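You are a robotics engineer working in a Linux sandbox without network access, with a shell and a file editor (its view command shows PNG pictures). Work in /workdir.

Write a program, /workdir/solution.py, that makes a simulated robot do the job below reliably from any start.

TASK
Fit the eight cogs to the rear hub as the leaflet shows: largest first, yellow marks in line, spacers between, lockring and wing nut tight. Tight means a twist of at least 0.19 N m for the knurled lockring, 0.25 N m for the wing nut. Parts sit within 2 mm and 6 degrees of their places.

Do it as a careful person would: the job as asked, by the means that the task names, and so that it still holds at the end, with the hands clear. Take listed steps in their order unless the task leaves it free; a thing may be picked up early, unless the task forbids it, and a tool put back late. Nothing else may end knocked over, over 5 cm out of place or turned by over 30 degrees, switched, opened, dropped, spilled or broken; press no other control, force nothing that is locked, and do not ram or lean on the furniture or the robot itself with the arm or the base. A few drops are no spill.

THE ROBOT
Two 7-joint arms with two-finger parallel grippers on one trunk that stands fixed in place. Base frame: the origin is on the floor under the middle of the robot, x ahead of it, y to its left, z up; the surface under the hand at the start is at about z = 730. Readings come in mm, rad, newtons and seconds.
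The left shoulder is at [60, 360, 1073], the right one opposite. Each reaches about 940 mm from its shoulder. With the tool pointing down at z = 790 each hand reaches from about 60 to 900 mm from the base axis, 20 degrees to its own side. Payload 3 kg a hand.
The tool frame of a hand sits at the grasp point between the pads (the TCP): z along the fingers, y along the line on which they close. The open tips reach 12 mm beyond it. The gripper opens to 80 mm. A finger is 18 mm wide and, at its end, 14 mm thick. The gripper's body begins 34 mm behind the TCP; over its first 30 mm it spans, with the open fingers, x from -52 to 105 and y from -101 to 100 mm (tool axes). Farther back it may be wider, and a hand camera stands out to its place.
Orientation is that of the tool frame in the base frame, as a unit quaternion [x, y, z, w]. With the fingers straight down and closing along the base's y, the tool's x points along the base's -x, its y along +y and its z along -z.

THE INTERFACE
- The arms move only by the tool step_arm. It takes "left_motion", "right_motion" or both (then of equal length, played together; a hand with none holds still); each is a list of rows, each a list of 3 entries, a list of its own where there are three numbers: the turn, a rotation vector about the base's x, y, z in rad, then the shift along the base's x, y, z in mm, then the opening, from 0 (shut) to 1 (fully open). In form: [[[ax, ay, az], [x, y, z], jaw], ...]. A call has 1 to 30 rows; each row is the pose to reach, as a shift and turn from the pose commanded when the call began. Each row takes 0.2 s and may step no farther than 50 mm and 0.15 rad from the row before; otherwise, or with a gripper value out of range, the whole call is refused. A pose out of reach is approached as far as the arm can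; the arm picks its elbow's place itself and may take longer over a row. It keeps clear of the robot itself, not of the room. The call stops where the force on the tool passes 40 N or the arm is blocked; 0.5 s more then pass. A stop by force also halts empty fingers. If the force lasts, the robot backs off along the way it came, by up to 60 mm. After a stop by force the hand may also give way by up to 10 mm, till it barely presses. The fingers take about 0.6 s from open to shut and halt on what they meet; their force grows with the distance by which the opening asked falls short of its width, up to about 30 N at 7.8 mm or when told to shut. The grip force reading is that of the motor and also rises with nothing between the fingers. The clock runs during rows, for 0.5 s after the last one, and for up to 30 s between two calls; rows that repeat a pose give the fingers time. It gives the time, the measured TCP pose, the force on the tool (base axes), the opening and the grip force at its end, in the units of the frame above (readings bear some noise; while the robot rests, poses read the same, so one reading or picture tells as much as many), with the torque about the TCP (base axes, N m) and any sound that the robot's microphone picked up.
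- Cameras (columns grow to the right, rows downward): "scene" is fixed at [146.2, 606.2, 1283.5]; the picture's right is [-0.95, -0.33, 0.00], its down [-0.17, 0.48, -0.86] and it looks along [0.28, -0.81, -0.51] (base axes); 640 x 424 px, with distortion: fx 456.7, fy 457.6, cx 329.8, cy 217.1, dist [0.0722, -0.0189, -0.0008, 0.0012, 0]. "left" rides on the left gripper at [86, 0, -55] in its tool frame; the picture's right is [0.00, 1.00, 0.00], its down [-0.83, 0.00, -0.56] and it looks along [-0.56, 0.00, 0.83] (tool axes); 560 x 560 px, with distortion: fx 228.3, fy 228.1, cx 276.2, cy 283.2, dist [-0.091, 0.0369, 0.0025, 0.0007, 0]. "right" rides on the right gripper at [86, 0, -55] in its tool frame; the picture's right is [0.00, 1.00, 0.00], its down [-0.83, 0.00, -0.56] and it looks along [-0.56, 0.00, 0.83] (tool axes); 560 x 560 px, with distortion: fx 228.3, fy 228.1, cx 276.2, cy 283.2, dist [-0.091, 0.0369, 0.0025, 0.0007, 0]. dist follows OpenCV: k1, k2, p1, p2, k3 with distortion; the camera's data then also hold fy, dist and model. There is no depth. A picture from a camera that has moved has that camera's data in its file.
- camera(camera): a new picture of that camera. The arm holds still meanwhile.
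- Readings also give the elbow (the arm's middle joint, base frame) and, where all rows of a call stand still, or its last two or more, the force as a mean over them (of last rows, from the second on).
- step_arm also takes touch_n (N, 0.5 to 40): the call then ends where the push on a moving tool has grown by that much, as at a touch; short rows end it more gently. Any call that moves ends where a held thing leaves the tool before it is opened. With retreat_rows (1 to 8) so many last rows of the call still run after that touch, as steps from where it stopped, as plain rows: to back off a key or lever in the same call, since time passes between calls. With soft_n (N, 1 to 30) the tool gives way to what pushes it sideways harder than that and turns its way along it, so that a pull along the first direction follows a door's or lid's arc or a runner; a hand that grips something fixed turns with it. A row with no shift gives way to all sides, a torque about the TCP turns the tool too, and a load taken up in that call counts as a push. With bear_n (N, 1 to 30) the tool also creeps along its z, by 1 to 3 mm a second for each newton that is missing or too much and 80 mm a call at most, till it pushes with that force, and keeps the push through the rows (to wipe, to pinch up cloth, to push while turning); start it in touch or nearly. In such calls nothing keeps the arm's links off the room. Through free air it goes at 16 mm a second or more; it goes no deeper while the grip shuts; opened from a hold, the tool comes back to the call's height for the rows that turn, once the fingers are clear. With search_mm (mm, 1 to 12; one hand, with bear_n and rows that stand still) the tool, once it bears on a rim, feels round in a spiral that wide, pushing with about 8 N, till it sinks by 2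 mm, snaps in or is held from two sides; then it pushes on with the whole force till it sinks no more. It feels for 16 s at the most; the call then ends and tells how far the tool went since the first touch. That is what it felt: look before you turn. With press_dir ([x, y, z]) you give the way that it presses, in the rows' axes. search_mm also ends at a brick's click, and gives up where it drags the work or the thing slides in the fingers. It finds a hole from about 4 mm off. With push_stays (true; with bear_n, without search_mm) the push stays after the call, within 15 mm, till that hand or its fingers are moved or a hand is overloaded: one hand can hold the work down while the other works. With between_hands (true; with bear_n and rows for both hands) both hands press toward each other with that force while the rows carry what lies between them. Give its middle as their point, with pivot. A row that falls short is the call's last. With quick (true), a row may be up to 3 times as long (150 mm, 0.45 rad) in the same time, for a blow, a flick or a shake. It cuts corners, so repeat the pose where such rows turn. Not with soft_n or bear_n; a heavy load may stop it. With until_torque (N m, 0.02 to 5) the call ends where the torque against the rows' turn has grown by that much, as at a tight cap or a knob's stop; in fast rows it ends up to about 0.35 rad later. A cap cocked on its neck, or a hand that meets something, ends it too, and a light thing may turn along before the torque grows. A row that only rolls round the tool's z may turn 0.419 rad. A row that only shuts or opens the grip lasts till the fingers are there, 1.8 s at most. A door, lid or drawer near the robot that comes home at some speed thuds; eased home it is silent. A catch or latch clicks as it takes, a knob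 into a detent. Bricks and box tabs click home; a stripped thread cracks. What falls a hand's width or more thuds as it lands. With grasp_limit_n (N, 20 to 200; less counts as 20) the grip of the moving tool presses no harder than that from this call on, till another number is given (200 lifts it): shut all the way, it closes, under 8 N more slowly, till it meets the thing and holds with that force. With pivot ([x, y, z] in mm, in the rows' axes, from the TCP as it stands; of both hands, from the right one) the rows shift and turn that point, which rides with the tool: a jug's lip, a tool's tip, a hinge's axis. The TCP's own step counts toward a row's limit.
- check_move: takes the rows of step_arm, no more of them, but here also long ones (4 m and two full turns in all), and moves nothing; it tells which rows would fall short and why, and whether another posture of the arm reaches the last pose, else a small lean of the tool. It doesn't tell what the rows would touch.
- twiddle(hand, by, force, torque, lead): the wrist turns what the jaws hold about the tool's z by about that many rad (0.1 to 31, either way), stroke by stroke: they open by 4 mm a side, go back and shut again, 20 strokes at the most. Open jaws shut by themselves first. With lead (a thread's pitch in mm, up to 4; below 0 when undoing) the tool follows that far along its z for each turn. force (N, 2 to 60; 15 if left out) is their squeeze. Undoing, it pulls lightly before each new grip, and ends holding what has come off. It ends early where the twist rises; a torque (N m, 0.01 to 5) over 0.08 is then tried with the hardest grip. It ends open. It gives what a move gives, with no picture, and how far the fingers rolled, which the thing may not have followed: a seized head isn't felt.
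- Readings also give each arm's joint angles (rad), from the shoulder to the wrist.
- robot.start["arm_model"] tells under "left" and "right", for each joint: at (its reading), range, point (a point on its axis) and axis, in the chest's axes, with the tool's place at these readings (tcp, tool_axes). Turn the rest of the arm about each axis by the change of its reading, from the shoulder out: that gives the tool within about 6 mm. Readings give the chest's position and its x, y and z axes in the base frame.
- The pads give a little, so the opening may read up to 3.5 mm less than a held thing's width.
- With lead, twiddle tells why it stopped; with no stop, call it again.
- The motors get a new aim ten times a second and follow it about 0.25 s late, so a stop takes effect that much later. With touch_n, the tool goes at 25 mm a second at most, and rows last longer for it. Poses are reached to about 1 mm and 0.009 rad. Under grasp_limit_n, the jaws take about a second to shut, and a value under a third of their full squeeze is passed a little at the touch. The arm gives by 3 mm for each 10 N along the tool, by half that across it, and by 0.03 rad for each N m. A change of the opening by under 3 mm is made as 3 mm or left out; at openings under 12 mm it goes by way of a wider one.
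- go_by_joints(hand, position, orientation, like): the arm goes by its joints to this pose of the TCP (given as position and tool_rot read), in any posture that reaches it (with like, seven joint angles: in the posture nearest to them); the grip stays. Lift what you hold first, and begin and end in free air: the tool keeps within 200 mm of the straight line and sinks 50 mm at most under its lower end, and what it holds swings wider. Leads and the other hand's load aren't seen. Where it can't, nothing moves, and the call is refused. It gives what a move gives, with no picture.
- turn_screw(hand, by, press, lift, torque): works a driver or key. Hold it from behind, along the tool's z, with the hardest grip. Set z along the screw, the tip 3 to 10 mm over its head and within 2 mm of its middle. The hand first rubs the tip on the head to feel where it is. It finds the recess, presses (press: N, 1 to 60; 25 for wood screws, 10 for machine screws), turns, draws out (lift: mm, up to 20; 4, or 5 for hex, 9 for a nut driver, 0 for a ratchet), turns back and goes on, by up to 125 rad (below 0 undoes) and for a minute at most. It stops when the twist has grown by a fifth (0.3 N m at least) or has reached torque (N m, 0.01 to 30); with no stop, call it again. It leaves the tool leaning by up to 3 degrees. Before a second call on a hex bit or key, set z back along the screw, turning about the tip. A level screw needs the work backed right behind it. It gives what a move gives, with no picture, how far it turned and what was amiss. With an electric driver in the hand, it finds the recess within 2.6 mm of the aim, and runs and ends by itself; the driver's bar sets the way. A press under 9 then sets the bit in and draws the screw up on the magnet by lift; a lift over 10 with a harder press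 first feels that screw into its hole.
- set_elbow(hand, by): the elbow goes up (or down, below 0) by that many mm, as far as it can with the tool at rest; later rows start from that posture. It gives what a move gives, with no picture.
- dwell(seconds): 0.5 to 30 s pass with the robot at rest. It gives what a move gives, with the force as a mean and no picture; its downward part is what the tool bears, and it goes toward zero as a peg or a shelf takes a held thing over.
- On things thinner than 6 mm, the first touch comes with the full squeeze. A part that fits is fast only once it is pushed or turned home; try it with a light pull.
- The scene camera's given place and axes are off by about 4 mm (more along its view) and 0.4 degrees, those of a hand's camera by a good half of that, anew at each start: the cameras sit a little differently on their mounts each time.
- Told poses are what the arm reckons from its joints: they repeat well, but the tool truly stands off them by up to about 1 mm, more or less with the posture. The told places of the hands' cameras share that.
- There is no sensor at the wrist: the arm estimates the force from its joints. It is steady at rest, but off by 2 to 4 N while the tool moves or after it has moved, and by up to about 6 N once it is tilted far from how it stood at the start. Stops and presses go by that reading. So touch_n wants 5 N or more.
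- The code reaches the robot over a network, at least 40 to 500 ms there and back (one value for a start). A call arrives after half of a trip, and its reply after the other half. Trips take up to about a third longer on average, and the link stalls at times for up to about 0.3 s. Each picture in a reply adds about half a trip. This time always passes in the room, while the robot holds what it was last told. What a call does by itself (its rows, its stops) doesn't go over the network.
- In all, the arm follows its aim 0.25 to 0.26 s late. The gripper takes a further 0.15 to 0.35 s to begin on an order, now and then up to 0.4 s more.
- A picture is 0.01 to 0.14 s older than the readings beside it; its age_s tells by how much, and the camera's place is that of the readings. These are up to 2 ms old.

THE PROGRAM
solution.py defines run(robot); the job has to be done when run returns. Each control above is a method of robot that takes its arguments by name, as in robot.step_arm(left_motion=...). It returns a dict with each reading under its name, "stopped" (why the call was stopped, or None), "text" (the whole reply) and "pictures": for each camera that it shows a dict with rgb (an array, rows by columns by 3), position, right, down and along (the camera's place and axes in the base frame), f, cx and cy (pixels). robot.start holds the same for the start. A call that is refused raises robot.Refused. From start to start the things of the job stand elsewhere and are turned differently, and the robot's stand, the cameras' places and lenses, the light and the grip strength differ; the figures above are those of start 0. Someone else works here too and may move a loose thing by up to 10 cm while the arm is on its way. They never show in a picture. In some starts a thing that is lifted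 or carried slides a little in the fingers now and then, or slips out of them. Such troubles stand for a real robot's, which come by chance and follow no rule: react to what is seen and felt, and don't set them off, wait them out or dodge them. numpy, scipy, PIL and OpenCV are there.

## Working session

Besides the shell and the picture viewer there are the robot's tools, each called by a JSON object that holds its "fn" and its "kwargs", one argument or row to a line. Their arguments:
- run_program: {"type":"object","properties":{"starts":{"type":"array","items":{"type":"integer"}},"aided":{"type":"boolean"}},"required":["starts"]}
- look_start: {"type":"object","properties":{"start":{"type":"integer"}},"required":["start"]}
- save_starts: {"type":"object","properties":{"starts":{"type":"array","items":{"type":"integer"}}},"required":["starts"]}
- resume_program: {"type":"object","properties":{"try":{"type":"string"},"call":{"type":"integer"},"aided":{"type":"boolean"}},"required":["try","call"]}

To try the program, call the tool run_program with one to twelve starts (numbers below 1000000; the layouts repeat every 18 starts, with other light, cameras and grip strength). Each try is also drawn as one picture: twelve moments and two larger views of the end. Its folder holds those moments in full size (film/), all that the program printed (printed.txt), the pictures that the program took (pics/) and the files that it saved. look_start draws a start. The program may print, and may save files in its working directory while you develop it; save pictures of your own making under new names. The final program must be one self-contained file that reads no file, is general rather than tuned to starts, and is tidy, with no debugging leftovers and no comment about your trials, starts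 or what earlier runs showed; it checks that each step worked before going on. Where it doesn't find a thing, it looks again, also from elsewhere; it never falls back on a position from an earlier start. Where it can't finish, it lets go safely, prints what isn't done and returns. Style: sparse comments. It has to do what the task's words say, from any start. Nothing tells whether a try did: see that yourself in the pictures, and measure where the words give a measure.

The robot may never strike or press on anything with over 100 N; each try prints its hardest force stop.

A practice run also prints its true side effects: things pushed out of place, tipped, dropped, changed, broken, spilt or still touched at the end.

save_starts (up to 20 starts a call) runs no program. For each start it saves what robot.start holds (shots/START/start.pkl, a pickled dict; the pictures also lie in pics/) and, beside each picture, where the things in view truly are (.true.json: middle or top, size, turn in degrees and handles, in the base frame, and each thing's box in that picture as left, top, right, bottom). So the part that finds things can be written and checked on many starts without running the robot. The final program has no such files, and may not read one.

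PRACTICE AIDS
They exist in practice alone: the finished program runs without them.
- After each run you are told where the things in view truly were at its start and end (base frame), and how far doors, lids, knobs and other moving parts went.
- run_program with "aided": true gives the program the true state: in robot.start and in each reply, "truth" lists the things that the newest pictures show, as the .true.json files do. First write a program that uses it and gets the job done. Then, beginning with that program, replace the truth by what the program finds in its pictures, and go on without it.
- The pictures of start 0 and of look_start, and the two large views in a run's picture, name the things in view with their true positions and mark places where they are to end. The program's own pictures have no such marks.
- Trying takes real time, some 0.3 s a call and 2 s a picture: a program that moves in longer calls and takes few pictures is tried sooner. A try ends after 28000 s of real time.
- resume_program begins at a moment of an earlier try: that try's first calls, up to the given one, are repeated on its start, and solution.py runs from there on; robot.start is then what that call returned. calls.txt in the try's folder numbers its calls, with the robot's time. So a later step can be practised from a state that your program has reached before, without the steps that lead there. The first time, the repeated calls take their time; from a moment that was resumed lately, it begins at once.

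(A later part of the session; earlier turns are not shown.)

{"fn": "run_program", "kwargs": {
  "starts": [84,85,86,87,88,89,90,91,92,93,94,97]
}}

```text
start 84: the program ran to its end; ended at 1021 s after 556 calls; force stops 0; side effects: none; picture: runs/035_start84/film.png
truly, at the start (base frame, mm): twenty-one tooth cog middle [445.0, 150.0, 762.0], turned -80.0 degrees; cog spacer middle [550.0, -190.0, 756.0], turned -90.0 degrees; nineteen tooth cog middle [340.0, 245.0, 762.0], turned -115.0 degrees; cog spacer middle [550.0, -270.0, 756.0], turned -90.0 degrees; seventeen tooth cog middle [560.0, 150.0, 762.0], turned -60.0 degrees; cog spacer middle [550.0, -350.0, 756.0], turned -90.0 degrees; sixteen tooth cog middle [560.0, 255.0, 762.0], turned -105.0 degrees; cog spacer middle [475.0, -230.0, 756.0], turned -90.0 degrees; fifteen tooth cog middle [332.0, 135.0, 762.0], turned -90.0 degrees; cog spacer middle [475.0, -310.0, 756.0], turned -90.0 degrees; fourteen tooth cog middle [445.0, 260.0, 762.0], turned -70.0 degrees; cog spacer middle [475.0, -390.0, 756.0], turned -90.0 degrees; thirteen tooth cog middle [560.0, 55.0, 762.0], turned -125.0 degrees; cog spacer middle [400.0, -190.0, 756.0], turned -90.0 degrees; twelve tooth cog middle [445.0, 47.0, 762.0], turned -75.0 degrees; axle sleeve middle [516.0, 124.0, 748.0], turned 135.0 degrees
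truly, at the end (base frame, mm): twenty-one tooth cog middle [481.0, -68.0, 835.0], turned -93.0 degrees; nineteen tooth cog middle [480.0, -68.0, 840.0], turned -92.0 degrees; seventeen tooth cog middle [480.0, -67.0, 844.0], turned -93.0 degrees; cog spacer middle [481.0, -68.0, 861.0], turned -93.0 degrees; sixteen tooth cog middle [480.0, -67.0, 849.0], turned -93.0 degrees; fifteen tooth cog middle [480.0, -67.0, 854.0], turned -92.0 degrees; fourteen tooth cog middle [480.0, -67.0, 859.0], turned -92.0 degrees; cog spacer middle [481.0, -68.0, 866.0], turned -29.0 degrees; thirteen tooth cog middle [480.0, -68.0, 863.0], turned -92.0 degrees; twelve tooth cog middle [480.0, -68.0, 868.0], turned -93.0 degrees; axle sleeve middle [481.0, -68.0, 881.0], turned 164.0 degrees; axle washer middle [481.0, -68.0, 891.0], turned -90.0 degrees; knurled lockring middle [480.0, -68.0, 873.0], turned 5.0 degrees; wing nut middle [480.0, -68.0, 904.0], turned -27.0 degrees; clamped rear hub middle [480.0, -68.0, 822.0], turned -93.0 degrees; hub leaflet middle [775.0, 83.0, 863.0], turned -81.0 degrees

start 85: the program ran to its end; ended at 1197 s after 560 calls; force stops 0; side effects: none; picture: runs/035_start85/film.png
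truly, at the start (base frame, mm): twenty-one tooth cog middle [445.0, 150.0, 762.0], turned -80.0 degrees; cog spacer middle [550.0, -190.0, 756.0], turned -90.0 degrees; nineteen tooth cog middle [340.0, 245.0, 762.0], turned -115.0 degrees; cog spacer middle [550.0, -270.0, 756.0], turned -90.0 degrees; seventeen tooth cog middle [560.0, 150.0, 762.0], turned -60.0 degrees; cog spacer middle [550.0, -350.0, 756.0], turned -90.0 degrees; sixteen tooth cog middle [560.0, 255.0, 762.0], turned -105.0 degrees; cog spacer middle [475.0, -230.0, 756.0], turned -90.0 degrees; fifteen tooth cog middle [332.0, 135.0, 762.0], turned -90.0 degrees; cog spacer middle [475.0, -310.0, 756.0], turned -90.0 degrees; fourteen tooth cog middle [445.0, 260.0, 762.0], turned -70.0 degrees; cog spacer middle [475.0, -390.0, 756.0], turned -90.0 degrees; thirteen tooth cog middle [560.0, 55.0, 762.0], turned -125.0 degrees; cog spacer middle [400.0, -190.0, 756.0], turned -90.0 degrees; twelve tooth cog middle [445.0, 47.0, 762.0], turned -75.0 degrees; axle sleeve middle [383.0, -237.0, 748.0], turned -109.0 degrees
truly, at the end (base frame, mm): twenty-one tooth cog middle [480.0, -65.0, 835.0], turned -91.0 degrees; nineteen tooth cog middle [480.0, -65.0, 839.0], turned -91.0 degrees; seventeen tooth cog middle [480.0, -65.0, 844.0], turned -90.0 degrees; sixteen tooth cog middle [480.0, -65.0, 849.0], turned -91.0 degrees; fifteen tooth cog middle [480.0, -65.0, 853.0], turned -91.0 degrees; fourteen tooth cog middle [480.0, -65.0, 858.0], turned -90.0 degrees; cog spacer middle [480.0, -65.0, 865.0], turned -29.0 degrees; thirteen tooth cog middle [480.0, -65.0, 862.0], turned -90.0 degrees; twelve tooth cog middle [480.0, -65.0, 867.0], turned -90.0 degrees; axle sleeve middle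 [481.0, -65.0, 881.0], turned -109.0 degrees; axle washer middle [481.0, -64.0, 891.0], turned -91.0 degrees; knurled lockring middle [480.0, -65.0, 872.0], turned 43.0 degrees; wing nut middle [480.0, -65.0, 904.0], turned -110.0 degrees; clamped rear hub middle [480.0, -65.0, 822.0], turned -90.0 degrees; hub leaflet middle [778.0, 47.0, 863.0], turned -99.0 degrees; hub board middle [450.0, -65.0, 747.0], turned -90.0 degrees

start 86: the program ran to its end; ended at 1143 s after 566 calls; force stops 0; side effects: none; picture: runs/035_start86/film.png
truly, at the start (base frame, mm): twenty-one tooth cog middle [445.0, 200.0, 762.0], turned -80.0 degrees; cog spacer middle [550.0, -140.0, 756.0], turned -90.0 degrees; nineteen tooth cog middle [340.0, 295.0, 762.0], turned -115.0 degrees; cog spacer middle [550.0, -220.0, 756.0], turned -90.0 degrees; seventeen tooth cog middle [560.0, 200.0, 762.0], turned -60.0 degrees; cog spacer middle [550.0, -300.0, 756.0], turned -90.0 degrees; sixteen tooth cog middle [560.0, 305.0, 762.0], turned -105.0 degrees; cog spacer middle [475.0, -180.0, 756.0], turned -90.0 degrees; fifteen tooth cog middle [332.0, 185.0, 762.0], turned -90.0 degrees; cog spacer middle [475.0, -260.0, 756.0], turned -90.0 degrees; fourteen tooth cog middle [445.0, 310.0, 762.0], turned -70.0 degrees; cog spacer middle [475.0, -340.0, 756.0], turned -90.0 degrees; thirteen tooth cog middle [560.0, 105.0, 762.0], turned -125.0 degrees; cog spacer middle [400.0, -140.0, 756.0], turned -90.0 degrees; twelve tooth cog middle [445.0, 97.0, 762.0], turned -75.0 degrees; axle sleeve middle [376.0, 255.0, 748.0], turned 104.0 degrees
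truly, at the end (base frame, mm): twenty-one tooth cog middle [483.0, -15.0, 835.0], turned -94.0 degrees; nineteen tooth cog middle [483.0, -15.0, 839.0], turned -94.0 degrees; seventeen tooth cog middle [483.0, -15.0, 844.0], turned -94.0 degrees; sixteen tooth cog middle [483.0, -15.0, 849.0], turned -94.0 degrees; fifteen tooth cog middle [483.0, -15.0, 853.0], turned -94.0 degrees; fourteen tooth cog middle [483.0, -15.0, 858.0], turned -94.0 degrees; cog spacer middle [483.0, -15.0, 865.0], turned -36.0 degrees; thirteen tooth cog middle [483.0, -15.0, 862.0], turned -94.0 degrees; twelve tooth cog middle [483.0, -15.0, 867.0], turned -94.0 degrees; axle sleeve middle [483.0, -15.0, 881.0], turned 151.0 degrees; axle washer middle [483.0, -15.0, 891.0], turned -90.0 degrees; knurled lockring middle [483.0, -15.0, 872.0], turned -143.0 degrees; wing nut middle [483.0, -15.0, 904.0], turned 152.0 degrees; clamped rear hub middle [483.0, -15.0, 822.0], turned -94.0 degrees; hub leaflet middle [767.0, 124.0, 863.0], turned -93.0 degrees; hub board middle [450.0, -15.0, 747.0], turned -90.0 degrees

start 87: the program ran to its end; ended at 1067 s after 565 calls; force stops 0; side effects: none; picture: runs/035_start87/film.png
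truly, at the start (base frame, mm): twenty-one tooth cog middle [445.0, 150.0, 762.0], turned -80.0 degrees; cog spacer middle [550.0, -190.0, 756.0], turned -90.0 degrees; nineteen tooth cog middle [340.0, 245.0, 762.0], turned -115.0 degrees; cog spacer middle [550.0, -270.0, 756.0], turned -90.0 degrees; seventeen tooth cog middle [560.0, 150.0, 762.0], turned -60.0 degrees; cog spacer middle [550.0, -350.0, 756.0], turned -90.0 degrees; sixteen tooth cog middle [560.0, 255.0, 762.0], turned -105.0 degrees; cog spacer middle [475.0, -230.0, 756.0], turned -90.0 degrees; fifteen tooth cog middle [332.0, 135.0, 762.0], turned -90.0 degrees; cog spacer middle [475.0, -310.0, 756.0], turned -90.0 degrees; fourteen tooth cog middle [445.0, 260.0, 762.0], turned -70.0 degrees; cog spacer middle [475.0, -390.0, 756.0], turned -90.0 degrees; thirteen tooth cog middle [560.0, 55.0, 762.0], turned -125.0 degrees; cog spacer middle [400.0, -190.0, 756.0], turned -90.0 degrees; twelve tooth cog middle [445.0, 47.0, 762.0], turned -75.0 degrees; axle sleeve middle [395.0, -386.0, 748.0], turned -176.0 degrees
truly, at the end (base frame, mm): twenty-one tooth cog middle [480.0, -65.0, 835.0], turned -91.0 degrees; nineteen tooth cog middle [480.0, -65.0, 839.0], turned -91.0 degrees; seventeen tooth cog middle [480.0, -65.0, 844.0], turned -91.0 degrees; sixteen tooth cog middle [480.0, -65.0, 849.0], turned -90.0 degrees; fifteen tooth cog middle [480.0, -65.0, 853.0], turned -90.0 degrees; fourteen tooth cog middle [480.0, -65.0, 858.0], turned -90.0 degrees; cog spacer middle [480.0, -65.0, 865.0], turned -152.0 degrees; thirteen tooth cog middle [480.0, -65.0, 862.0], turned -91.0 degrees; twelve tooth cog middle [480.0, -65.0, 867.0], turned -90.0 degrees; axle sleeve middle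 [480.0, -65.0, 881.0], turned -176.0 degrees; axle washer middle [479.0, -64.0, 891.0], turned -91.0 degrees; knurled lockring middle [480.0, -65.0, 872.0], turned 19.0 degrees; wing nut middle [480.0, -65.0, 904.0], turned -118.0 degrees; clamped rear hub middle [480.0, -65.0, 822.0], turned -91.0 degrees; hub leaflet middle [773.0, 34.0, 863.0], turned -91.0 degrees; hub board middle [450.0, -65.0, 747.0], turned -90.0 degrees

start 88: the program ran to its end; ended at 1059 s after 559 calls; force stops 0; side effects: none; picture: runs/035_start88/film.png
truly, at the start (base frame, mm): twenty-one tooth cog middle [545.0, 150.0, 762.0], turned -80.0 degrees; cog spacer middle [650.0, -190.0, 756.0], turned -90.0 degrees; nineteen tooth cog middle [440.0, 245.0, 762.0], turned -115.0 degrees; cog spacer middle [650.0, -270.0, 756.0], turned -90.0 degrees; seventeen tooth cog middle [660.0, 150.0, 762.0], turned -60.0 degrees; cog spacer middle [650.0, -350.0, 756.0], turned -90.0 degrees; sixteen tooth cog middle [660.0, 255.0, 762.0], turned -105.0 degrees; cog spacer middle [575.0, -230.0, 756.0], turned -90.0 degrees; fifteen tooth cog middle [432.0, 135.0, 762.0], turned -90.0 degrees; cog spacer middle [575.0, -310.0, 756.0], turned -90.0 degrees; fourteen tooth cog middle [545.0, 260.0, 762.0], turned -70.0 degrees; cog spacer middle [575.0, -390.0, 756.0], turned -90.0 degrees; thirteen tooth cog middle [660.0, 55.0, 762.0], turned -125.0 degrees; cog spacer middle [500.0, -190.0, 756.0], turned -90.0 degrees; twelve tooth cog middle [545.0, 47.0, 762.0], turned -75.0 degrees; axle sleeve middle [542.0, 93.0, 748.0], turned -55.0 degrees
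truly, at the end (base frame, mm): twenty-one tooth cog middle [580.0, -65.0, 835.0], turned -91.0 degrees; nineteen tooth cog middle [579.0, -65.0, 839.0], turned -91.0 degrees; seventeen tooth cog middle [579.0, -65.0, 844.0], turned -90.0 degrees; cog spacer middle [579.0, -65.0, 860.0], turned -91.0 degrees; sixteen tooth cog middle [579.0, -65.0, 849.0], turned -90.0 degrees; fifteen tooth cog middle [579.0, -65.0, 853.0], turned -90.0 degrees; fourteen tooth cog middle [579.0, -65.0, 858.0], turned -90.0 degrees; cog spacer middle [579.0, -65.0, 865.0], turned -30.0 degrees; thirteen tooth cog middle [579.0, -65.0, 862.0], turned -91.0 degrees; twelve tooth cog middle [579.0, -65.0, 867.0], turned -91.0 degrees; axle sleeve middle [580.0, -65.0, 881.0], turned -85.0 degrees; axle washer middle [579.0, -65.0, 891.0], turned -90.0 degrees; knurled lockring middle [579.0, -65.0, 872.0], turned -82.0 degrees; wing nut middle [579.0, -65.0, 904.0], turned -124.0 degrees; clamped rear hub middle [579.0, -65.0, 822.0], turned -90.0 degrees; hub board middle [550.0, -65.0, 747.0], turned -90.0 degrees

start 89: the program ran to its end; ended at 1123 s after 557 calls; force stops 0; side effects: none; picture: runs/035_start89/film.png
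truly, at the start (base frame, mm): twenty-one tooth cog middle [495.0, 50.0, 762.0], turned -80.0 degrees; cog spacer middle [600.0, -290.0, 756.0], turned -90.0 degrees; nineteen tooth cog middle [390.0, 145.0, 762.0], turned -115.0 degrees; cog spacer middle [600.0, -370.0, 756.0], turned -90.0 degrees; seventeen tooth cog middle [610.0, 50.0, 762.0], turned -60.0 degrees; cog spacer middle [600.0, -450.0, 756.0], turned -90.0 degrees; sixteen tooth cog middle [610.0, 155.0, 762.0], turned -105.0 degrees; cog spacer middle [525.0, -330.0, 756.0], turned -90.0 degrees; fifteen tooth cog middle [382.0, 35.0, 762.0], turned -90.0 degrees; cog spacer middle [525.0, -410.0, 756.0], turned -90.0 degrees; fourteen tooth cog middle [495.0, 160.0, 762.0], turned -70.0 degrees; cog spacer middle [525.0, -490.0, 756.0], turned -90.0 degrees; thirteen tooth cog middle [610.0, -45.0, 762.0], turned -125.0 degrees; cog spacer middle [450.0, -290.0, 756.0], turned -90.0 degrees; twelve tooth cog middle [495.0, -53.0, 762.0], turned -75.0 degrees; axle sleeve middle [348.0, 88.0, 748.0], turned -49.0 degrees
truly, at the end (base frame, mm): twenty-one tooth cog middle [531.0, -165.0, 835.0], turned -90.0 degrees; nineteen tooth cog middle [531.0, -165.0, 839.0], turned -90.0 degrees; seventeen tooth cog middle [531.0, -165.0, 844.0], turned -90.0 degrees; sixteen tooth cog middle [531.0, -165.0, 849.0], turned -91.0 degrees; fifteen tooth cog middle [531.0, -165.0, 853.0], turned -90.0 degrees; fourteen tooth cog middle [531.0, -165.0, 858.0], turned -90.0 degrees; cog spacer middle [531.0, -165.0, 865.0], turned -31.0 degrees; thirteen tooth cog middle [531.0, -165.0, 862.0], turned -90.0 degrees; twelve tooth cog middle [531.0, -165.0, 867.0], turned -90.0 degrees; axle sleeve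 middle [531.0, -165.0, 881.0], turned -80.0 degrees; axle washer middle [531.0, -165.0, 891.0], turned -90.0 degrees; knurled lockring middle [531.0, -165.0, 872.0], turned -108.0 degrees; wing nut middle [531.0, -165.0, 904.0], turned -118.0 degrees; clamped rear hub middle [531.0, -165.0, 822.0], turned -90.0 degrees; hub board middle [500.0, -165.0, 747.0], turned -90.0 degrees

start 90: the program ran to its end; ended at 1153 s after 625 calls; force stops 0; side effects: none; picture: runs/035_start90/film.png
truly, at the start (base frame, mm): twenty-one tooth cog middle [445.0, 50.0, 762.0], turned -80.0 degrees; cog spacer middle [550.0, -290.0, 756.0], turned -90.0 degrees; nineteen tooth cog middle [340.0, 145.0, 762.0], turned -115.0 degrees; cog spacer middle [550.0, -370.0, 756.0], turned -90.0 degrees; seventeen tooth cog middle [560.0, 50.0, 762.0], turned -60.0 degrees; cog spacer middle [550.0, -450.0, 756.0], turned -90.0 degrees; sixteen tooth cog middle [560.0, 155.0, 762.0], turned -105.0 degrees; cog spacer middle [475.0, -330.0, 756.0], turned -90.0 degrees; fifteen tooth cog middle [332.0, 35.0, 762.0], turned -90.0 degrees; cog spacer middle [475.0, -410.0, 756.0], turned -90.0 degrees; fourteen tooth cog middle [445.0, 160.0, 762.0], turned -70.0 degrees; cog spacer middle [475.0, -490.0, 756.0], turned -90.0 degrees; thirteen tooth cog middle [560.0, -45.0, 762.0], turned -125.0 degrees; cog spacer middle [400.0, -290.0, 756.0], turned -90.0 degrees; twelve tooth cog middle [445.0, -53.0, 762.0], turned -75.0 degrees; axle sleeve middle [309.0, -126.0, 748.0], turned 16.0 degrees
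truly, at the end (base frame, mm): twenty-one tooth cog middle [480.0, -164.0, 835.0], turned -91.0 degrees; nineteen tooth cog middle [480.0, -164.0, 839.0], turned -91.0 degrees; seventeen tooth cog middle [480.0, -164.0, 844.0], turned -91.0 degrees; sixteen tooth cog middle [480.0, -164.0, 849.0], turned -91.0 degrees; fifteen tooth cog middle [480.0, -164.0, 853.0], turned -91.0 degrees; fourteen tooth cog middle [480.0, -164.0, 858.0], turned -91.0 degrees; cog spacer middle [481.0, -164.0, 865.0], turned -30.0 degrees; thirteen tooth cog middle [480.0, -164.0, 862.0], turned -91.0 degrees; twelve tooth cog middle [480.0, -164.0, 867.0], turned -91.0 degrees; axle sleeve middle [481.0, -164.0, 881.0], turned 31.0 degrees; axle washer middle [481.0, -164.0, 891.0], turned -77.0 degrees; knurled lockring middle [480.0, -164.0, 872.0], turned -88.0 degrees; wing nut middle [480.0, -164.0, 904.0], turned -24.0 degrees; clamped rear hub middle [480.0, -164.0, 822.0], turned -91.0 degrees; hub board middle [450.0, -165.0, 747.0], turned -90.0 degrees; hub leaflet middle [761.0, -80.0, 863.0], turned -90.0 degrees

start 91: the program ran to its end; ended at 1140 s after 594 calls; force stops 0; side effects: none; picture: runs/035_start91/film.png
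truly, at the start (base frame, mm): twenty-one tooth cog middle [445.0, 150.0, 762.0], turned -80.0 degrees; cog spacer middle [550.0, -190.0, 756.0], turned -90.0 degrees; nineteen tooth cog middle [340.0, 245.0, 762.0], turned -115.0 degrees; cog spacer middle [550.0, -270.0, 756.0], turned -90.0 degrees; seventeen tooth cog middle [560.0, 150.0, 762.0], turned -60.0 degrees; cog spacer middle [550.0, -350.0, 756.0], turned -90.0 degrees; sixteen tooth cog middle [560.0, 255.0, 762.0], turned -105.0 degrees; cog spacer middle [475.0, -230.0, 756.0], turned -90.0 degrees; fifteen tooth cog middle [332.0, 135.0, 762.0], turned -90.0 degrees; cog spacer middle [475.0, -310.0, 756.0], turned -90.0 degrees; fourteen tooth cog middle [445.0, 260.0, 762.0], turned -70.0 degrees; cog spacer middle [475.0, -390.0, 756.0], turned -90.0 degrees; thirteen tooth cog middle [560.0, 55.0, 762.0], turned -125.0 degrees; cog spacer middle [400.0, -190.0, 756.0], turned -90.0 degrees; twelve tooth cog middle [445.0, 47.0, 762.0], turned -75.0 degrees; axle sleeve middle [371.0, 99.0, 748.0], turned 41.0 degrees
truly, at the end (base frame, mm): twenty-one tooth cog middle [479.0, -66.0, 835.0], turned -89.0 degrees; nineteen tooth cog middle [479.0, -66.0, 839.0], turned -90.0 degrees; seventeen tooth cog middle [479.0, -66.0, 844.0], turned -89.0 degrees; sixteen tooth cog middle [479.0, -66.0, 849.0], turned -90.0 degrees; fifteen tooth cog middle [479.0, -66.0, 853.0], turned -90.0 degrees; fourteen tooth cog middle [479.0, -66.0, 858.0], turned -90.0 degrees; cog spacer middle [480.0, -66.0, 865.0], turned -31.0 degrees; thirteen tooth cog middle [479.0, -66.0, 862.0], turned -90.0 degrees; twelve tooth cog middle [479.0, -66.0, 867.0], turned -90.0 degrees; axle sleeve middle [480.0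, -66.0, 881.0], turned 25.0 degrees; axle washer middle [479.0, -66.0, 891.0], turned -91.0 degrees; knurled lockring middle [480.0, -66.0, 872.0], turned -90.0 degrees; wing nut middle [480.0, -66.0, 904.0], turned -114.0 degrees; clamped rear hub middle [480.0, -66.0, 822.0], turned -90.0 degrees; hub board middle [450.0, -65.0, 747.0], turned -90.0 degrees; hub leaflet middle [784.0, 21.0, 863.0], turned -86.0 degrees

start 92: the program ran to its end; ended at 1281 s after 565 calls; force stops 0; side effects: none; picture: runs/035_start92/film.png
truly, at the start (base frame, mm): twenty-one tooth cog middle [445.0, 150.0, 762.0], turned -80.0 degrees; cog spacer middle [550.0, -190.0, 756.0], turned -90.0 degrees; nineteen tooth cog middle [340.0, 245.0, 762.0], turned -115.0 degrees; cog spacer middle [550.0, -270.0, 756.0], turned -90.0 degrees; seventeen tooth cog middle [560.0, 150.0, 762.0], turned -60.0 degrees; cog spacer middle [550.0, -350.0, 756.0], turned -90.0 degrees; sixteen tooth cog middle [560.0, 255.0, 762.0], turned -105.0 degrees; cog spacer middle [475.0, -230.0, 756.0], turned -90.0 degrees; fifteen tooth cog middle [332.0, 135.0, 762.0], turned -90.0 degrees; cog spacer middle [475.0, -310.0, 756.0], turned -90.0 degrees; fourteen tooth cog middle [445.0, 260.0, 762.0], turned -70.0 degrees; cog spacer middle [475.0, -390.0, 756.0], turned -90.0 degrees; thirteen tooth cog middle [560.0, 55.0, 762.0], turned -125.0 degrees; cog spacer middle [400.0, -190.0, 756.0], turned -90.0 degrees; twelve tooth cog middle [445.0, 47.0, 762.0], turned -75.0 degrees; axle sleeve middle [420.0, 200.0, 748.0], turned -85.0 degrees
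truly, at the end (base frame, mm): twenty-one tooth cog middle [481.0, -64.0, 835.0], turned -91.0 degrees; nineteen tooth cog middle [481.0, -64.0, 839.0], turned -91.0 degrees; seventeen tooth cog middle [481.0, -64.0, 844.0], turned -91.0 degrees; sixteen tooth cog middle [481.0, -64.0, 849.0], turned -91.0 degrees; fifteen tooth cog middle [481.0, -64.0, 853.0], turned -91.0 degrees; fourteen tooth cog middle [481.0, -64.0, 858.0], turned -91.0 degrees; cog spacer middle [481.0, -64.0, 865.0], turned -32.0 degrees; thirteen tooth cog middle [481.0, -64.0, 862.0], turned -91.0 degrees; twelve tooth cog middle [481.0, -64.0, 867.0], turned -91.0 degrees; axle sleeve middle [481.0, -64.0, 881.0], turned -101.0 degrees; axle washer middle [481.0, -64.0, 891.0], turned -91.0 degrees; knurled lockring middle [481.0, -64.0, 872.0], turned 80.0 degrees; wing nut middle [481.0, -64.0, 904.0], turned 52.0 degrees; clamped rear hub middle [481.0, -64.0, 822.0], turned -91.0 degrees; hub leaflet middle [753.0, 9.0, 863.0], turned -91.0 degrees; hub board middle [450.0, -65.0, 747.0], turned -90.0 degrees

start 93: the program ran to its end; ended at 1039 s after 562 calls; force stops 0; side effects: none; picture: runs/035_start93/film.png
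truly, at the start (base frame, mm): twenty-one tooth cog middle [495.0, 200.0, 762.0], turned -80.0 degrees; cog spacer middle [600.0, -140.0, 756.0], turned -90.0 degrees; nineteen tooth cog middle [390.0, 295.0, 762.0], turned -115.0 degrees; cog spacer middle [600.0, -220.0, 756.0], turned -90.0 degrees; seventeen tooth cog middle [610.0, 200.0, 762.0], turned -60.0 degrees; cog spacer middle [600.0, -300.0, 756.0], turned -90.0 degrees; sixteen tooth cog middle [610.0, 305.0, 762.0], turned -105.0 degrees; cog spacer middle [525.0, -180.0, 756.0], turned -90.0 degrees; fifteen tooth cog middle [382.0, 185.0, 762.0], turned -90.0 degrees; cog spacer middle [525.0, -260.0, 756.0], turned -90.0 degrees; fourteen tooth cog middle [495.0, 310.0, 762.0], turned -70.0 degrees; cog spacer middle [525.0, -340.0, 756.0], turned -90.0 degrees; thirteen tooth cog middle [610.0, 105.0, 762.0], turned -125.0 degrees; cog spacer middle [450.0, -140.0, 756.0], turned -90.0 degrees; twelve tooth cog middle [495.0, 97.0, 762.0], turned -75.0 degrees; axle sleeve middle [653.0, -27.0, 748.0], turned 110.0 degrees
truly, at the end (base frame, mm): twenty-one tooth cog middle [529.0, -15.0, 835.0], turned -91.0 degrees; nineteen tooth cog middle [528.0, -15.0, 839.0], turned -90.0 degrees; seventeen tooth cog middle [528.0, -15.0, 844.0], turned -90.0 degrees; cog spacer middle [528.0, -15.0, 860.0], turned -91.0 degrees; sixteen tooth cog middle [528.0, -15.0, 849.0], turned -90.0 degrees; fifteen tooth cog middle [529.0, -15.0, 853.0], turned -90.0 degrees; fourteen tooth cog middle [529.0, -15.0, 858.0], turned -90.0 degrees; cog spacer middle [529.0, -15.0, 865.0], turned -32.0 degrees; thirteen tooth cog middle [529.0, -15.0, 862.0], turned -91.0 degrees; twelve tooth cog middle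 [529.0, -15.0, 867.0], turned -90.0 degrees; axle sleeve middle [529.0, -15.0, 881.0], turned 79.0 degrees; axle washer middle [529.0, -14.0, 891.0], turned -91.0 degrees; knurled lockring middle [529.0, -15.0, 872.0], turned -160.0 degrees; wing nut middle [529.0, -15.0, 904.0], turned -105.0 degrees; clamped rear hub middle [529.0, -15.0, 822.0], turned -90.0 degrees; hub board middle [500.0, -15.0, 747.0], turned -90.0 degrees

start 94: the program ran to its end; ended at 1388 s after 623 calls; force stops 0; side effects: none; picture: runs/035_start94/film.png
truly, at the start (base frame, mm): twenty-one tooth cog middle [445.0, 150.0, 762.0], turned -80.0 degrees; cog spacer middle [550.0, -190.0, 756.0], turned -90.0 degrees; nineteen tooth cog middle [340.0, 245.0, 762.0], turned -115.0 degrees; cog spacer middle [550.0, -270.0, 756.0], turned -90.0 degrees; seventeen tooth cog middle [560.0, 150.0, 762.0], turned -60.0 degrees; cog spacer middle [550.0, -350.0, 756.0], turned -90.0 degrees; sixteen tooth cog middle [560.0, 255.0, 762.0], turned -105.0 degrees; cog spacer middle [475.0, -230.0, 756.0], turned -90.0 degrees; fifteen tooth cog middle [332.0, 135.0, 762.0], turned -90.0 degrees; cog spacer middle [475.0, -310.0, 756.0], turned -90.0 degrees; fourteen tooth cog middle [445.0, 260.0, 762.0], turned -70.0 degrees; cog spacer middle [475.0, -390.0, 756.0], turned -90.0 degrees; thirteen tooth cog middle [560.0, 55.0, 762.0], turned -125.0 degrees; cog spacer middle [400.0, -190.0, 756.0], turned -90.0 degrees; twelve tooth cog middle [445.0, 47.0, 762.0], turned -75.0 degrees; axle sleeve middle [265.0, -247.0, 739.0], turned 88.0 degrees
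truly, at the end (base frame, mm): twenty-one tooth cog middle [480.0, -65.0, 835.0], turned -90.0 degrees; nineteen tooth cog middle [480.0, -65.0, 839.0], turned -90.0 degrees; seventeen tooth cog middle [480.0, -65.0, 844.0], turned -90.0 degrees; cog spacer middle [480.0, -65.0, 860.0], turned -93.0 degrees; sixteen tooth cog middle [480.0, -65.0, 849.0], turned -90.0 degrees; fifteen tooth cog middle [480.0, -65.0, 853.0], turned -90.0 degrees; fourteen tooth cog middle [480.0, -65.0, 858.0], turned -90.0 degrees; cog spacer middle [480.0, -65.0, 865.0], turned -31.0 degrees; thirteen tooth cog middle [480.0, -65.0, 862.0], turned -90.0 degrees; twelve tooth cog middle [480.0, -65.0, 867.0], turned -90.0 degrees; axle sleeve middle [480.0, -65.0, 881.0], turned 96.0 degrees; axle washer middle [479.0, -65.0, 891.0], turned -90.0 degrees; knurled lockring middle [480.0, -65.0, 872.0], turned -142.0 degrees; wing nut middle [480.0, -65.0, 904.0], turned -126.0 degrees; hub leaflet middle [755.0, 94.0, 863.0], turned -94.0 degrees; clamped rear hub middle [480.0, -65.0, 822.0], turned -91.0 degrees

start 97: the program ran to its end; ended at 1484 s after 930 calls; force stops 2, the hardest at 50 N; side effects: none; picture: runs/035_start97/film.png
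truly, at the start (base frame, mm): twenty-one tooth cog middle [545.0, 200.0, 762.0], turned -80.0 degrees; cog spacer middle [650.0, -140.0, 756.0], turned -90.0 degrees; nineteen tooth cog middle [440.0, 295.0, 762.0], turned -115.0 degrees; cog spacer middle [650.0, -220.0, 756.0], turned -90.0 degrees; seventeen tooth cog middle [660.0, 200.0, 762.0], turned -60.0 degrees; cog spacer middle [650.0, -300.0, 756.0], turned -90.0 degrees; sixteen tooth cog middle [660.0, 305.0, 762.0], turned -105.0 degrees; cog spacer middle [575.0, -180.0, 756.0], turned -90.0 degrees; fifteen tooth cog middle [432.0, 185.0, 762.0], turned -90.0 degrees; cog spacer middle [575.0, -260.0, 756.0], turned -90.0 degrees; fourteen tooth cog middle [545.0, 310.0, 762.0], turned -70.0 degrees; cog spacer middle [575.0, -340.0, 756.0], turned -90.0 degrees; thirteen tooth cog middle [660.0, 105.0, 762.0], turned -125.0 degrees; cog spacer middle [500.0, -140.0, 756.0], turned -90.0 degrees; twelve tooth cog middle [545.0, 97.0, 762.0], turned -75.0 degrees; axle sleeve middle [658.0, -40.0, 748.0], turned -79.0 degrees
truly, at the end (base frame, mm): twenty-one tooth cog middle [575.0, 7.0, 835.0], turned -146.0 degrees; nineteen tooth cog middle [575.0, 7.0, 839.0], turned -146.0 degrees; seventeen tooth cog middle [575.0, 7.0, 844.0], turned -146.0 degrees; sixteen tooth cog middle [575.0, 7.0, 849.0], turned -146.0 degrees; fifteen tooth cog middle [575.0, 7.0, 853.0], turned -146.0 degrees; fourteen tooth cog middle [575.0, 7.0, 858.0], turned -146.0 degrees; cog spacer middle [575.0, 7.0, 865.0], turned -69.0 degrees; thirteen tooth cog middle [575.0, 7.0, 862.0], turned -147.0 degrees; twelve tooth cog middle [576.0, 6.0, 870.0], turned 8.0 degrees; axle sleeve middle [658.0, -40.0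, 748.0], turned -79.0 degrees; axle washer middle [440.0, -75.0, 752.0], turned -90.0 degrees; knurled lockring middle [575.0, 7.0, 875.0], turned -56.0 degrees; wing nut middle [440.0, -285.0, 750.0], turned -90.0 degrees; clamped rear hub middle [575.0, 7.0, 822.0], turned -146.0 degrees; hub board middle [550.0, -15.0, 747.0], turned -90.0 degrees
```

```bash
cd /workdir; dev/sm 035 | cut -c1-420; grep -h "YELLOW [1-9]" runs/035*/log.txt | head -20
```

```text
035_start84 
  [754.6 #434 lockring ! mount the arm was held up] lockring:.65/0.2 tw .04 .40 .70 .28 n10 wing nut:.52/0.1 tw .04 -.13 .63 .77 n15 END 1020.9s real 10085
035_start85 s1:.70/2.8 s2:.63/3.1 s4:.68/2.8 s5:.65/3.1 lockring:.61/1.0 tw .03 .23 .59 .42 n11 wing nut:.61/0.2 tw .00 -.17 .38 .64 n15 END 1197.1s real 9943
035_start86 s1:.70/3.0 lockring:.72/0.4 tw .08 .48 .45 .38 n12 wing nut:.57/-0.3 tw .01 -.10 .61 .66 n15 END 1143.0s real 10392
035_start87 s5:.66/2.9 lockring:.70/0.4 tw .16 .25 .24 .44 n13 wing nut:.64/-0.1 tw .05 -.09 .54 .93 n15 END 1066.8s real 8712
035_start88 s4:.68/2.6 s5:.62/3.2 lockring:.62/0.3 tw .01 .26 .13 .31 n11 wing nut:.61/-0.0 tw -.03 .01 .82 .99 n15 END 1058.7s real 9784
035_start89 lockring:.66/0.4 tw -.03 .64 .22 .53 n11 wing nut:.39/0.1 tw .03 -.14 .56 .93 n15 END 1123.2s real 10151
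035_start90 
  [628.5 #377 12T ! mount it slipped out of the fingers] 12T:.10/-3.0 12T:.10/1.2 [#396 12T search] lockring:.66/0.4 tw .19 .25 .38 .49 n13 
  [934.6 #536 wing nut ! mount it slipped out of the fingers] [#540 wing nut search] wing nut:.43/0.0 tw .15 .26 .46 .74 n19 END 1153.2s real 10015
035_start91 s2:.65/3.3 [#147 heard: thud] 
  [261.1 #147 17T ! mount it slipped out of the fingers] 17T:.16/6.0 17T:.15/6.6 [#166 17T search] lockring:.65/0.7 tw .01 .21 .17 .25 n12 wing nut:.57/0.1 tw .05 -.06 .60 .86 n15 END 1140.1s real 9161
035_start92 lockring:.67/0.2 tw .07 .25 .19 .36 n13 wing nut:.57/-0.1 tw -.05 -.01 .82 1.12 n15 END 1281.2s real 10494
035_start93 s2:.64/2.9 lockring:.62/0.1 tw .05 .77 .17 .40 n11 wing nut:.22/0.0 tw -.19 .15 .27 .53 n16 END 1038.6s real 9403
035_start94 [#15  search] s1:.68/2.9 [#127 heard: thud] 
  [255.9 #127 19T ! mount it slipped out of the fingers] [#131 19T search] s3:.68/2.7 [#452 lockring shallow] lockring:.69/-0.1 tw .22 .41 .19 .40 n13 wing nut:.62/-0.1 tw .10 -.07 .68 .98 n15 END 1388.1s real 11026
035_start97 [#377 heard: thud] 
  [655.9 #377 12T ! mount it slipped out of the fingers] 12T:.06/0.7 12T:.14/1.9 [#396 12T search] [#410 12T FORCE] 
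  [710.5 #410 12T ! mount the fingers did not close on it] 
  [722.9 #418 12T ! mount the fingers met something beside it] [#481 lockring FORCE] 
  [978.3 #521 lockring ! mount it slipped out of the fingers] lockring:.02/4.8 tw -.03 .20 .01 .00 n23 lockring:.11/5.5 [#534 lockring search] 
  [1079.9 #602 lockring ! mount it was not found] lockring:.13/5.9 lockring:.01/4.7 [#614 lockring search] 
  [1178.6 #682 lockring ! mount it was not found] lockring:.00/5.0 lockring:.11/5.8 [#694 lockring search] 
  [1276.7 #761 lockring ! mount it was not found] lockring:.13/6.0 lockring:.01/-3.0 [#773 lockring search] 
  [1373.7 #841 lockring ! mount it was not found] lockring:.00/5.3 lockring:.13/7.9 [#853 lockring search] 
  [1469.9 #920 lockring ! mount it was not found] 
  [1475.8 #924 lockring Not fitted (the lockring kept failing): lockring, sleeve, washer, wing nut] END 1483.6s real 10748
```

```bash
cd /workdir; dev/lg 035_start97 366 440 210 | grep -vE "spot_hub|YELLOW|> see_on|< see_on|> take_stock" | awk '{n=substr($2,2)+0} n<379 || n>395 || /HANG|CHECK/' | cut -c1-210
```

```text
 635.9 #366 . r 2 580.2 -140.3 949.6 y-89.7 t33.9 w 80.0 g 0.1 F [-2.9, 0.2, 1.1] Tz -0.41 q7 1.2 
 637.3 #367 . r 4 581.4 -193.2 980.7 y-90.1 t33.9 w 80.0 g 0.0 F [-0.1, 0.8, -1.3] Tz -0.12 q7 1.2 
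 641.2 #368 . l 16 545.2 97.1 950.3 y-25.3 t0.3 w 66.0 g 0.2 F [0.7, 0.7, 0.7] Tz -0.02 q7 0.1 
 643.1 #369 . l 6 544.6 97.0 813.9 y-25.0 t0.2 w 66.0 g 0.1 F [-0.1, 0.0, 0.5] Tz 0.1 q7 0.2 
 643.1 #370 pin 12-tooth cog 0.87 P(545.1 96.8 762.0 y-165.0 l0.0) true []
 643.1 #370 < approach Grip(left 545.1 96.8 770.3 y-25.0 t0.0 ((0, 8.3), 0))
 645.8 #371 . l 9 545.7 96.6 769.8 y-25.0 t0.2 w 66.0 g 0.0 F [-0.1, 0.1, 0.8] Tz 0.06 q7 0.2 {touch_n: 8} 
 648.1 #372 . l 3 545.7 96.6 769.9 y-25.0 t0.2 w 50.6 g 17.8 F [0.0, 0.1, 0.8] Tz 0.07 q7 0.2 {grasp_limit_n: 20} 
 649.3 #373 . l 3 545.7 96.6 769.9 y-25.0 t0.2 w 50.2 g 40.2 F [-0.1, 0.1, 0.7] Tz 0.08 q7 0.2 {grasp_limit_n: 200} 
 650.8 #374 . l 4 544.9 96.7 786.2 y-25.0 t0.2 w 50.2 g 39.4 F [1.2, 0.1, 0.1] Tz -0.04 q7 0.2 
 652.6 #375 . r 6 580.9 -351.3 979.7 y-90.1 t33.9 w 80.0 g 0.0 F [-2.0, 1.3, -0.8] Tz -0.18 q7 1.0 
 654.1 #376 . l 4 545.1 96.9 933.1 y-25.0 t0.3 w 50.2 g 39.8 F [0.6, -0.1, -0.4] Tz -0.02 q7 0.1 
 655.9 #377 . l 7 634.6 -61.6 933.9 y-40.2 t0.3 w 21.6 g 0.1 F [-0.1, -0.3, 0.0] Tz 0.0 q7 0.0 [heard: thud, STOP 7 (left hand): the held thing left the tool]
 655.9 #377 ! line_up it slipped out of the fingers
 655.9 #377 ! thread_on it slipped out of the fingers
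 655.9 #377 ! mount it slipped out of the fingers
 655.9 #377 12-tooth cog: it slipped out of the fingers
 657.5 #378 . l 3 634.7 -61.3 933.8 y-40.2 t0.3 w 34.0 g 0.2 F [-0.2, -0.1, 0.3] Tz -0.01 q7 0.0 
 672.1 #389 HANG 0.21 P(586.5 -15.9 865.4 y126.3 l46.0) side 9 true []
 676.5 #391 CHECK 12-tooth cog 0.06 dz 0.7 []
 681.8 #396 CHECK 12-tooth cog 0.14 dz 1.9 []
 681.8 #396 < is_on False
 681.8 #396 > search [12-tooth cog]
 683.2 #397 . l 2 581.6 110.0 950.6 y89.9 t34.1 w 79.6 g 0.0 F [0.8, 0.4, 1.3] Tz -0.07 q7 1.3 
 684.6 #398 . l 4 580.1 188.8 980.0 y90.0 t34.1 w 79.6 g 0.0 F [1.4, -0.6, 0.8] Tz -0.05 q7 1.2 
 688.1 #399 . r 14 663.5 -101.5 930.2 y0.2 t34.0 w 80.0 g 0.0 F [0.1, 0.4, -1.2] Tz 0.0 q7 0.4 
 689.8 #401 . l 4 579.7 256.4 979.6 y90.0 t34.1 w 79.6 g 0.1 F [0.9, 1.6, 0.1] Tz -0.02 q7 1.1 
 691.2 #402 . r 4 641.1 -33.5 929.8 y-0.2 t34.0 w 80.0 g 0.0 F [-0.6, -0.6, 0.0] Tz -0.15 q7 0.5 
 691.2 #403 < take_stock None 12g:0.82(622 -101 740)
 691.2 #403 < search None
 699.5 #404 . r 16 622.3 -101.8 949.6 y116.7 t0.4 w 66.0 g 0.1 F [0.9, 1.3, -0.7] Tz -0.04 q7 -1.4 
 701.4 #405 . r 6 622.8 -101.0 791.9 y116.7 t0.5 w 66.0 g 0.1 F [-1.3, 1.0, 0.0] Tz -0.14 q7 -1.3 
 701.4 #406 pin 12-tooth cog 0.72 P(622.4 -101.9 739.8 y176.6 l0.0) true []
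 701.4 #406 < approach Grip(right 622.4 -101.9 751.5 y116.6 t0.0 ((0, 0.0), 0))
 704.1 #407 . r 9 622.9 -102.4 752.0 y116.7 t0.1 w 66.0 g 0.1 F [0.1, 0.7, 0.1] Tz -0.16 q7 -1.3 {touch_n: 8} 
 708.2 #408 . r 3 622.4 -102.5 751.3 y116.7 t0.0 w 0.0 g 0.1 F [-0.5, -1.0, 1.4] Tz -0.02 q7 -1.3 {grasp_limit_n: 20} 
 709.5 #409 . r 3 622.4 -102.5 751.4 y116.7 t0.0 w 0.0 g 0.0 F [-0.5, -1.0, 1.4] Tz -0.02 q7 -1.3 {grasp_limit_n: 200} 
 710.5 #410 . r 3 623.8 -102.6 753.1 y116.7 t0.4 w 42.9 g 0.0 F [1.0, -0.8, 0.8] Tz -0.02 q7 -1.3 [stops so far: 1, the hardest at 40 N, STOP 1 (right hand): the force on the tool passed its limit at 40 N (the 
 710.5 #410 ! take the fingers did not close on it
 710.5 #410 ! mount the fingers did not close on it
 710.5 #410 12-tooth cog: the fingers did not close on it
 711.8 #411 . l 3 580.1 256.3 979.3 y89.8 t34.1 w 79.6 g 0.0 F [0.6, 1.4, -0.3] Tz 0.0 q7 1.1 [stops so far: 1, the hardest at 40 N]
 712.6 #412 . l 1 580.1 256.3 979.3 y90.0 t34.1 w 79.6 g 0.0 F [0.6, 1.4, -0.3] Tz -0.01 q7 1.1 [stops so far: 1, the hardest at 40 N]
 714.5 #413 . r 3 623.9 -102.6 753.5 y116.7 t0.4 w 54.7 g 0.1 F [1.4, -0.6, 0.5] Tz -0.05 q7 -1.3 [stops so far: 1, the hardest at 40 N]
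 718.0 #414 . r 14 623.8 -103.1 950.2 y116.5 t0.4 w 54.7 g 0.0 F [0.0, 0.8, -0.3] Tz -0.05 q7 -1.4 [stops so far: 1, the hardest at 40 N]
 719.3 #415 . r 3 623.0 -101.7 949.6 y96.3 t0.1 w 65.7 g 0.1 F [1.3, -1.9, 0.4] Tz -0.09 q7 -1.1 [stops so far: 1, the hardest at 40 N]
 721.2 #416 . r 6 621.5 -101.1 791.7 y97.0 t0.4 w 65.7 g 0.1 F [-2.2, 0.4, 0.1] Tz -0.01 q7 -1.0 [stops so far: 1, the hardest at 40 N]
 721.2 #417 pin 12-tooth cog 0.65 P(620.9 -101.4 739.8 y176.5 l0.0) true []
 721.2 #417 < approach Grip(right 620.9 -101.4 751.5 y96.5 t0.0 ((0, 0.0), 0))
 722.9 #418 . r 9 622.3 -101.1 788.5 y97.1 t0.3 w 65.7 g 0.1 F [-0.7, -1.1, 3.1] Tz -0.06 q7 -1.0 {touch_n: 8} [stops so far: 1, the hardest at 40 N, "STOP 4 (right hand): the force on the tool changed by as mu
 722.9 #418 ! take the fingers met something beside it
 722.9 #418 ! mount the fingers met something beside it
 722.9 #418 12-tooth cog: the fingers met something beside it
 724.1 #419 . l 3 580.0 256.3 979.3 y89.8 t34.1 w 79.6 g 0.1 F [0.6, 0.5, 0.6] Tz 0.01 q7 1.1 [stops so far: 1, the hardest at 40 N]
 725.0 #420 . l 1 580.0 256.3 979.3 y89.8 t34.1 w 79.6 g 0.1 F [0.5, 0.4, 0.6] Tz 0.02 q7 1.1 [stops so far: 1, the hardest at 40 N]
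 726.6 #421 . r 3 622.0 -101.3 788.4 y96.6 t0.2 w 79.7 g 0.1 F [0.9, -2.3, 2.7] Tz -0.07 q7 -1.0 [stops so far: 1, the hardest at 40 N]
 729.6 #422 . r 11 622.1 -101.8 948.6 y96.6 t0.3 w 79.7 g 0.0 F [-0.1, 1.5, 0.1] Tz -0.07 q7 -1.1 [stops so far: 1, the hardest at 40 N]
 731.0 #423 . r 3 620.8 -101.0 950.1 y116.9 t0.2 w 65.7 g 0.1 F [-0.5, 0.0, 1.6] Tz -0.09 q7 -1.4 [stops so far: 1, the hardest at 40 N]
 732.9 #424 . r 6 620.4 -101.7 791.8 y116.2 t0.3 w 65.7 g 0.1 F [0.7, 0.2, 2.3] Tz -0.12 q7 -1.3 [stops so far: 1, the hardest at 40 N]
 732.9 #425 pin 12-tooth cog 0.70 P(621.0 -101.1 739.8 y176.5 l0.0) true []
 732.9 #425 < approach Grip(right 621.0 -101.1 751.5 y116.5 t0.0 ((0, 0.0), 0))
 735.7 #426 . r 9 621.2 -100.8 751.1 y116.8 t0.3 w 65.7 g 0.0 F [-0.4, -2.2, 1.7] Tz 0.06 q7 -1.3 {touch_n: 8} [stops so far: 1, the hardest at 40 N]
 737.9 #427 . r 3 621.2 -100.9 751.2 y116.8 t0.3 w 50.5 g 17.7 F [-0.6, -2.3, 1.8] Tz 0.07 q7 -1.3 {grasp_limit_n: 20} [stops so far: 1, the hardest at 40 N]
 739.2 #428 . r 3 621.2 -100.9 751.1 y116.8 t0.3 w 50.1 g 40.0 F [-0.4, -2.2, 1.7] Tz 0.07 q7 -1.3 {grasp_limit_n: 200} [stops so far: 1, the hardest at 40 N]
 740.6 #429 . r 4 621.3 -101.8 767.4 y116.8 t0.3 w 50.1 g 39.5 F [-2.1, -0.6, 0.0] Tz -0.14 q7 -1.3 [stops so far: 1, the hardest at 40 N]
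 742.1 #430 . l 4 580.3 334.8 979.6 y90.0 t34.1 w 79.6 g 0.1 F [0.4, 0.3, 0.8] Tz 0.07 q7 1.0 [stops so far: 1, the hardest at 40 N]
 743.6 #431 . r 4 621.3 -101.1 936.8 y116.8 t0.3 w 50.1 g 39.6 F [0.1, -0.4, 0.6] Tz -0.12 q7 -1.4 [stops so far: 1, the hardest at 40 N]
 745.4 #432 . r 6 545.9 45.1 937.2 y119.6 t0.1 w 50.1 g 39.4 F [0.7, -0.9, 1.2] Tz -0.14 q7 -1.2 [stops so far: 1, the hardest at 40 N]
 745.4 #433 < in_hand P(545.7 45.3 925.5 y179.3 l0.1) q 0.64 true []
 747.8 #434 . r 7 579.8 -15.2 936.9 y119.6 t0.1 w 50.1 g 39.6 F [-0.4, -1.8, -0.1] Tz -0.02 q7 -1.3 [stops so far: 1, the hardest at 40 N]
 747.8 #435 < in_hand P(579.6 -15.0 925.2 y179.2 l0.1) q 0.76 true []
 751.1 #436 . r 11 579.6 -15.9 885.3 y120.2 t0.2 w 50.1 g 39.6 F [0.5, 0.7, 0.6] Tz 0.01 q7 -1.3 {touch_n: 8} [stops so far: 1, the hardest at 40 N]
 752.1 #437 . r 2 579.7 -16.1 885.6 y119.7 t0.2 w 50.1 g 39.5 F [0.3, 0.8, 0.2] Tz -0.12 q7 -1.3 [stops so far: 1, the hardest at 40 N]
 757.5 #438 . r 3 580.3 -15.1 878.3 y119.8 t0.5 w 50.1 g 39.1 F [-0.5, -3.1, 2.2] Tz -0.08 q7 -1.2 FEEL [0.1, 0.9, -3.6], stops so far: 1, the hardest at 40 N, STOP 3 (right hand): it sank and bears again, or i
 757.5 #438 < deep_enough True P(580.0 -14.9 866.6 y179.4 l0.5)
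 758.3 #439 . r 1 580.4 -14.9 879.0 y119.8 t0.5 w 50.1 g 39.9 F [-0.1, -2.2, 1.0] Tz 0.0 q7 -1.2 [stops so far: 1, the hardest at 40 N]
 759.8 #440 . r 3 580.4 -14.9 879.0 y119.8 t0.5 w 60.1 g 0.0 F [0.0, -2.3, 1.1] Tz -0.01 q7 -1.2 [stops so far: 1, the hardest at 40 N]
```

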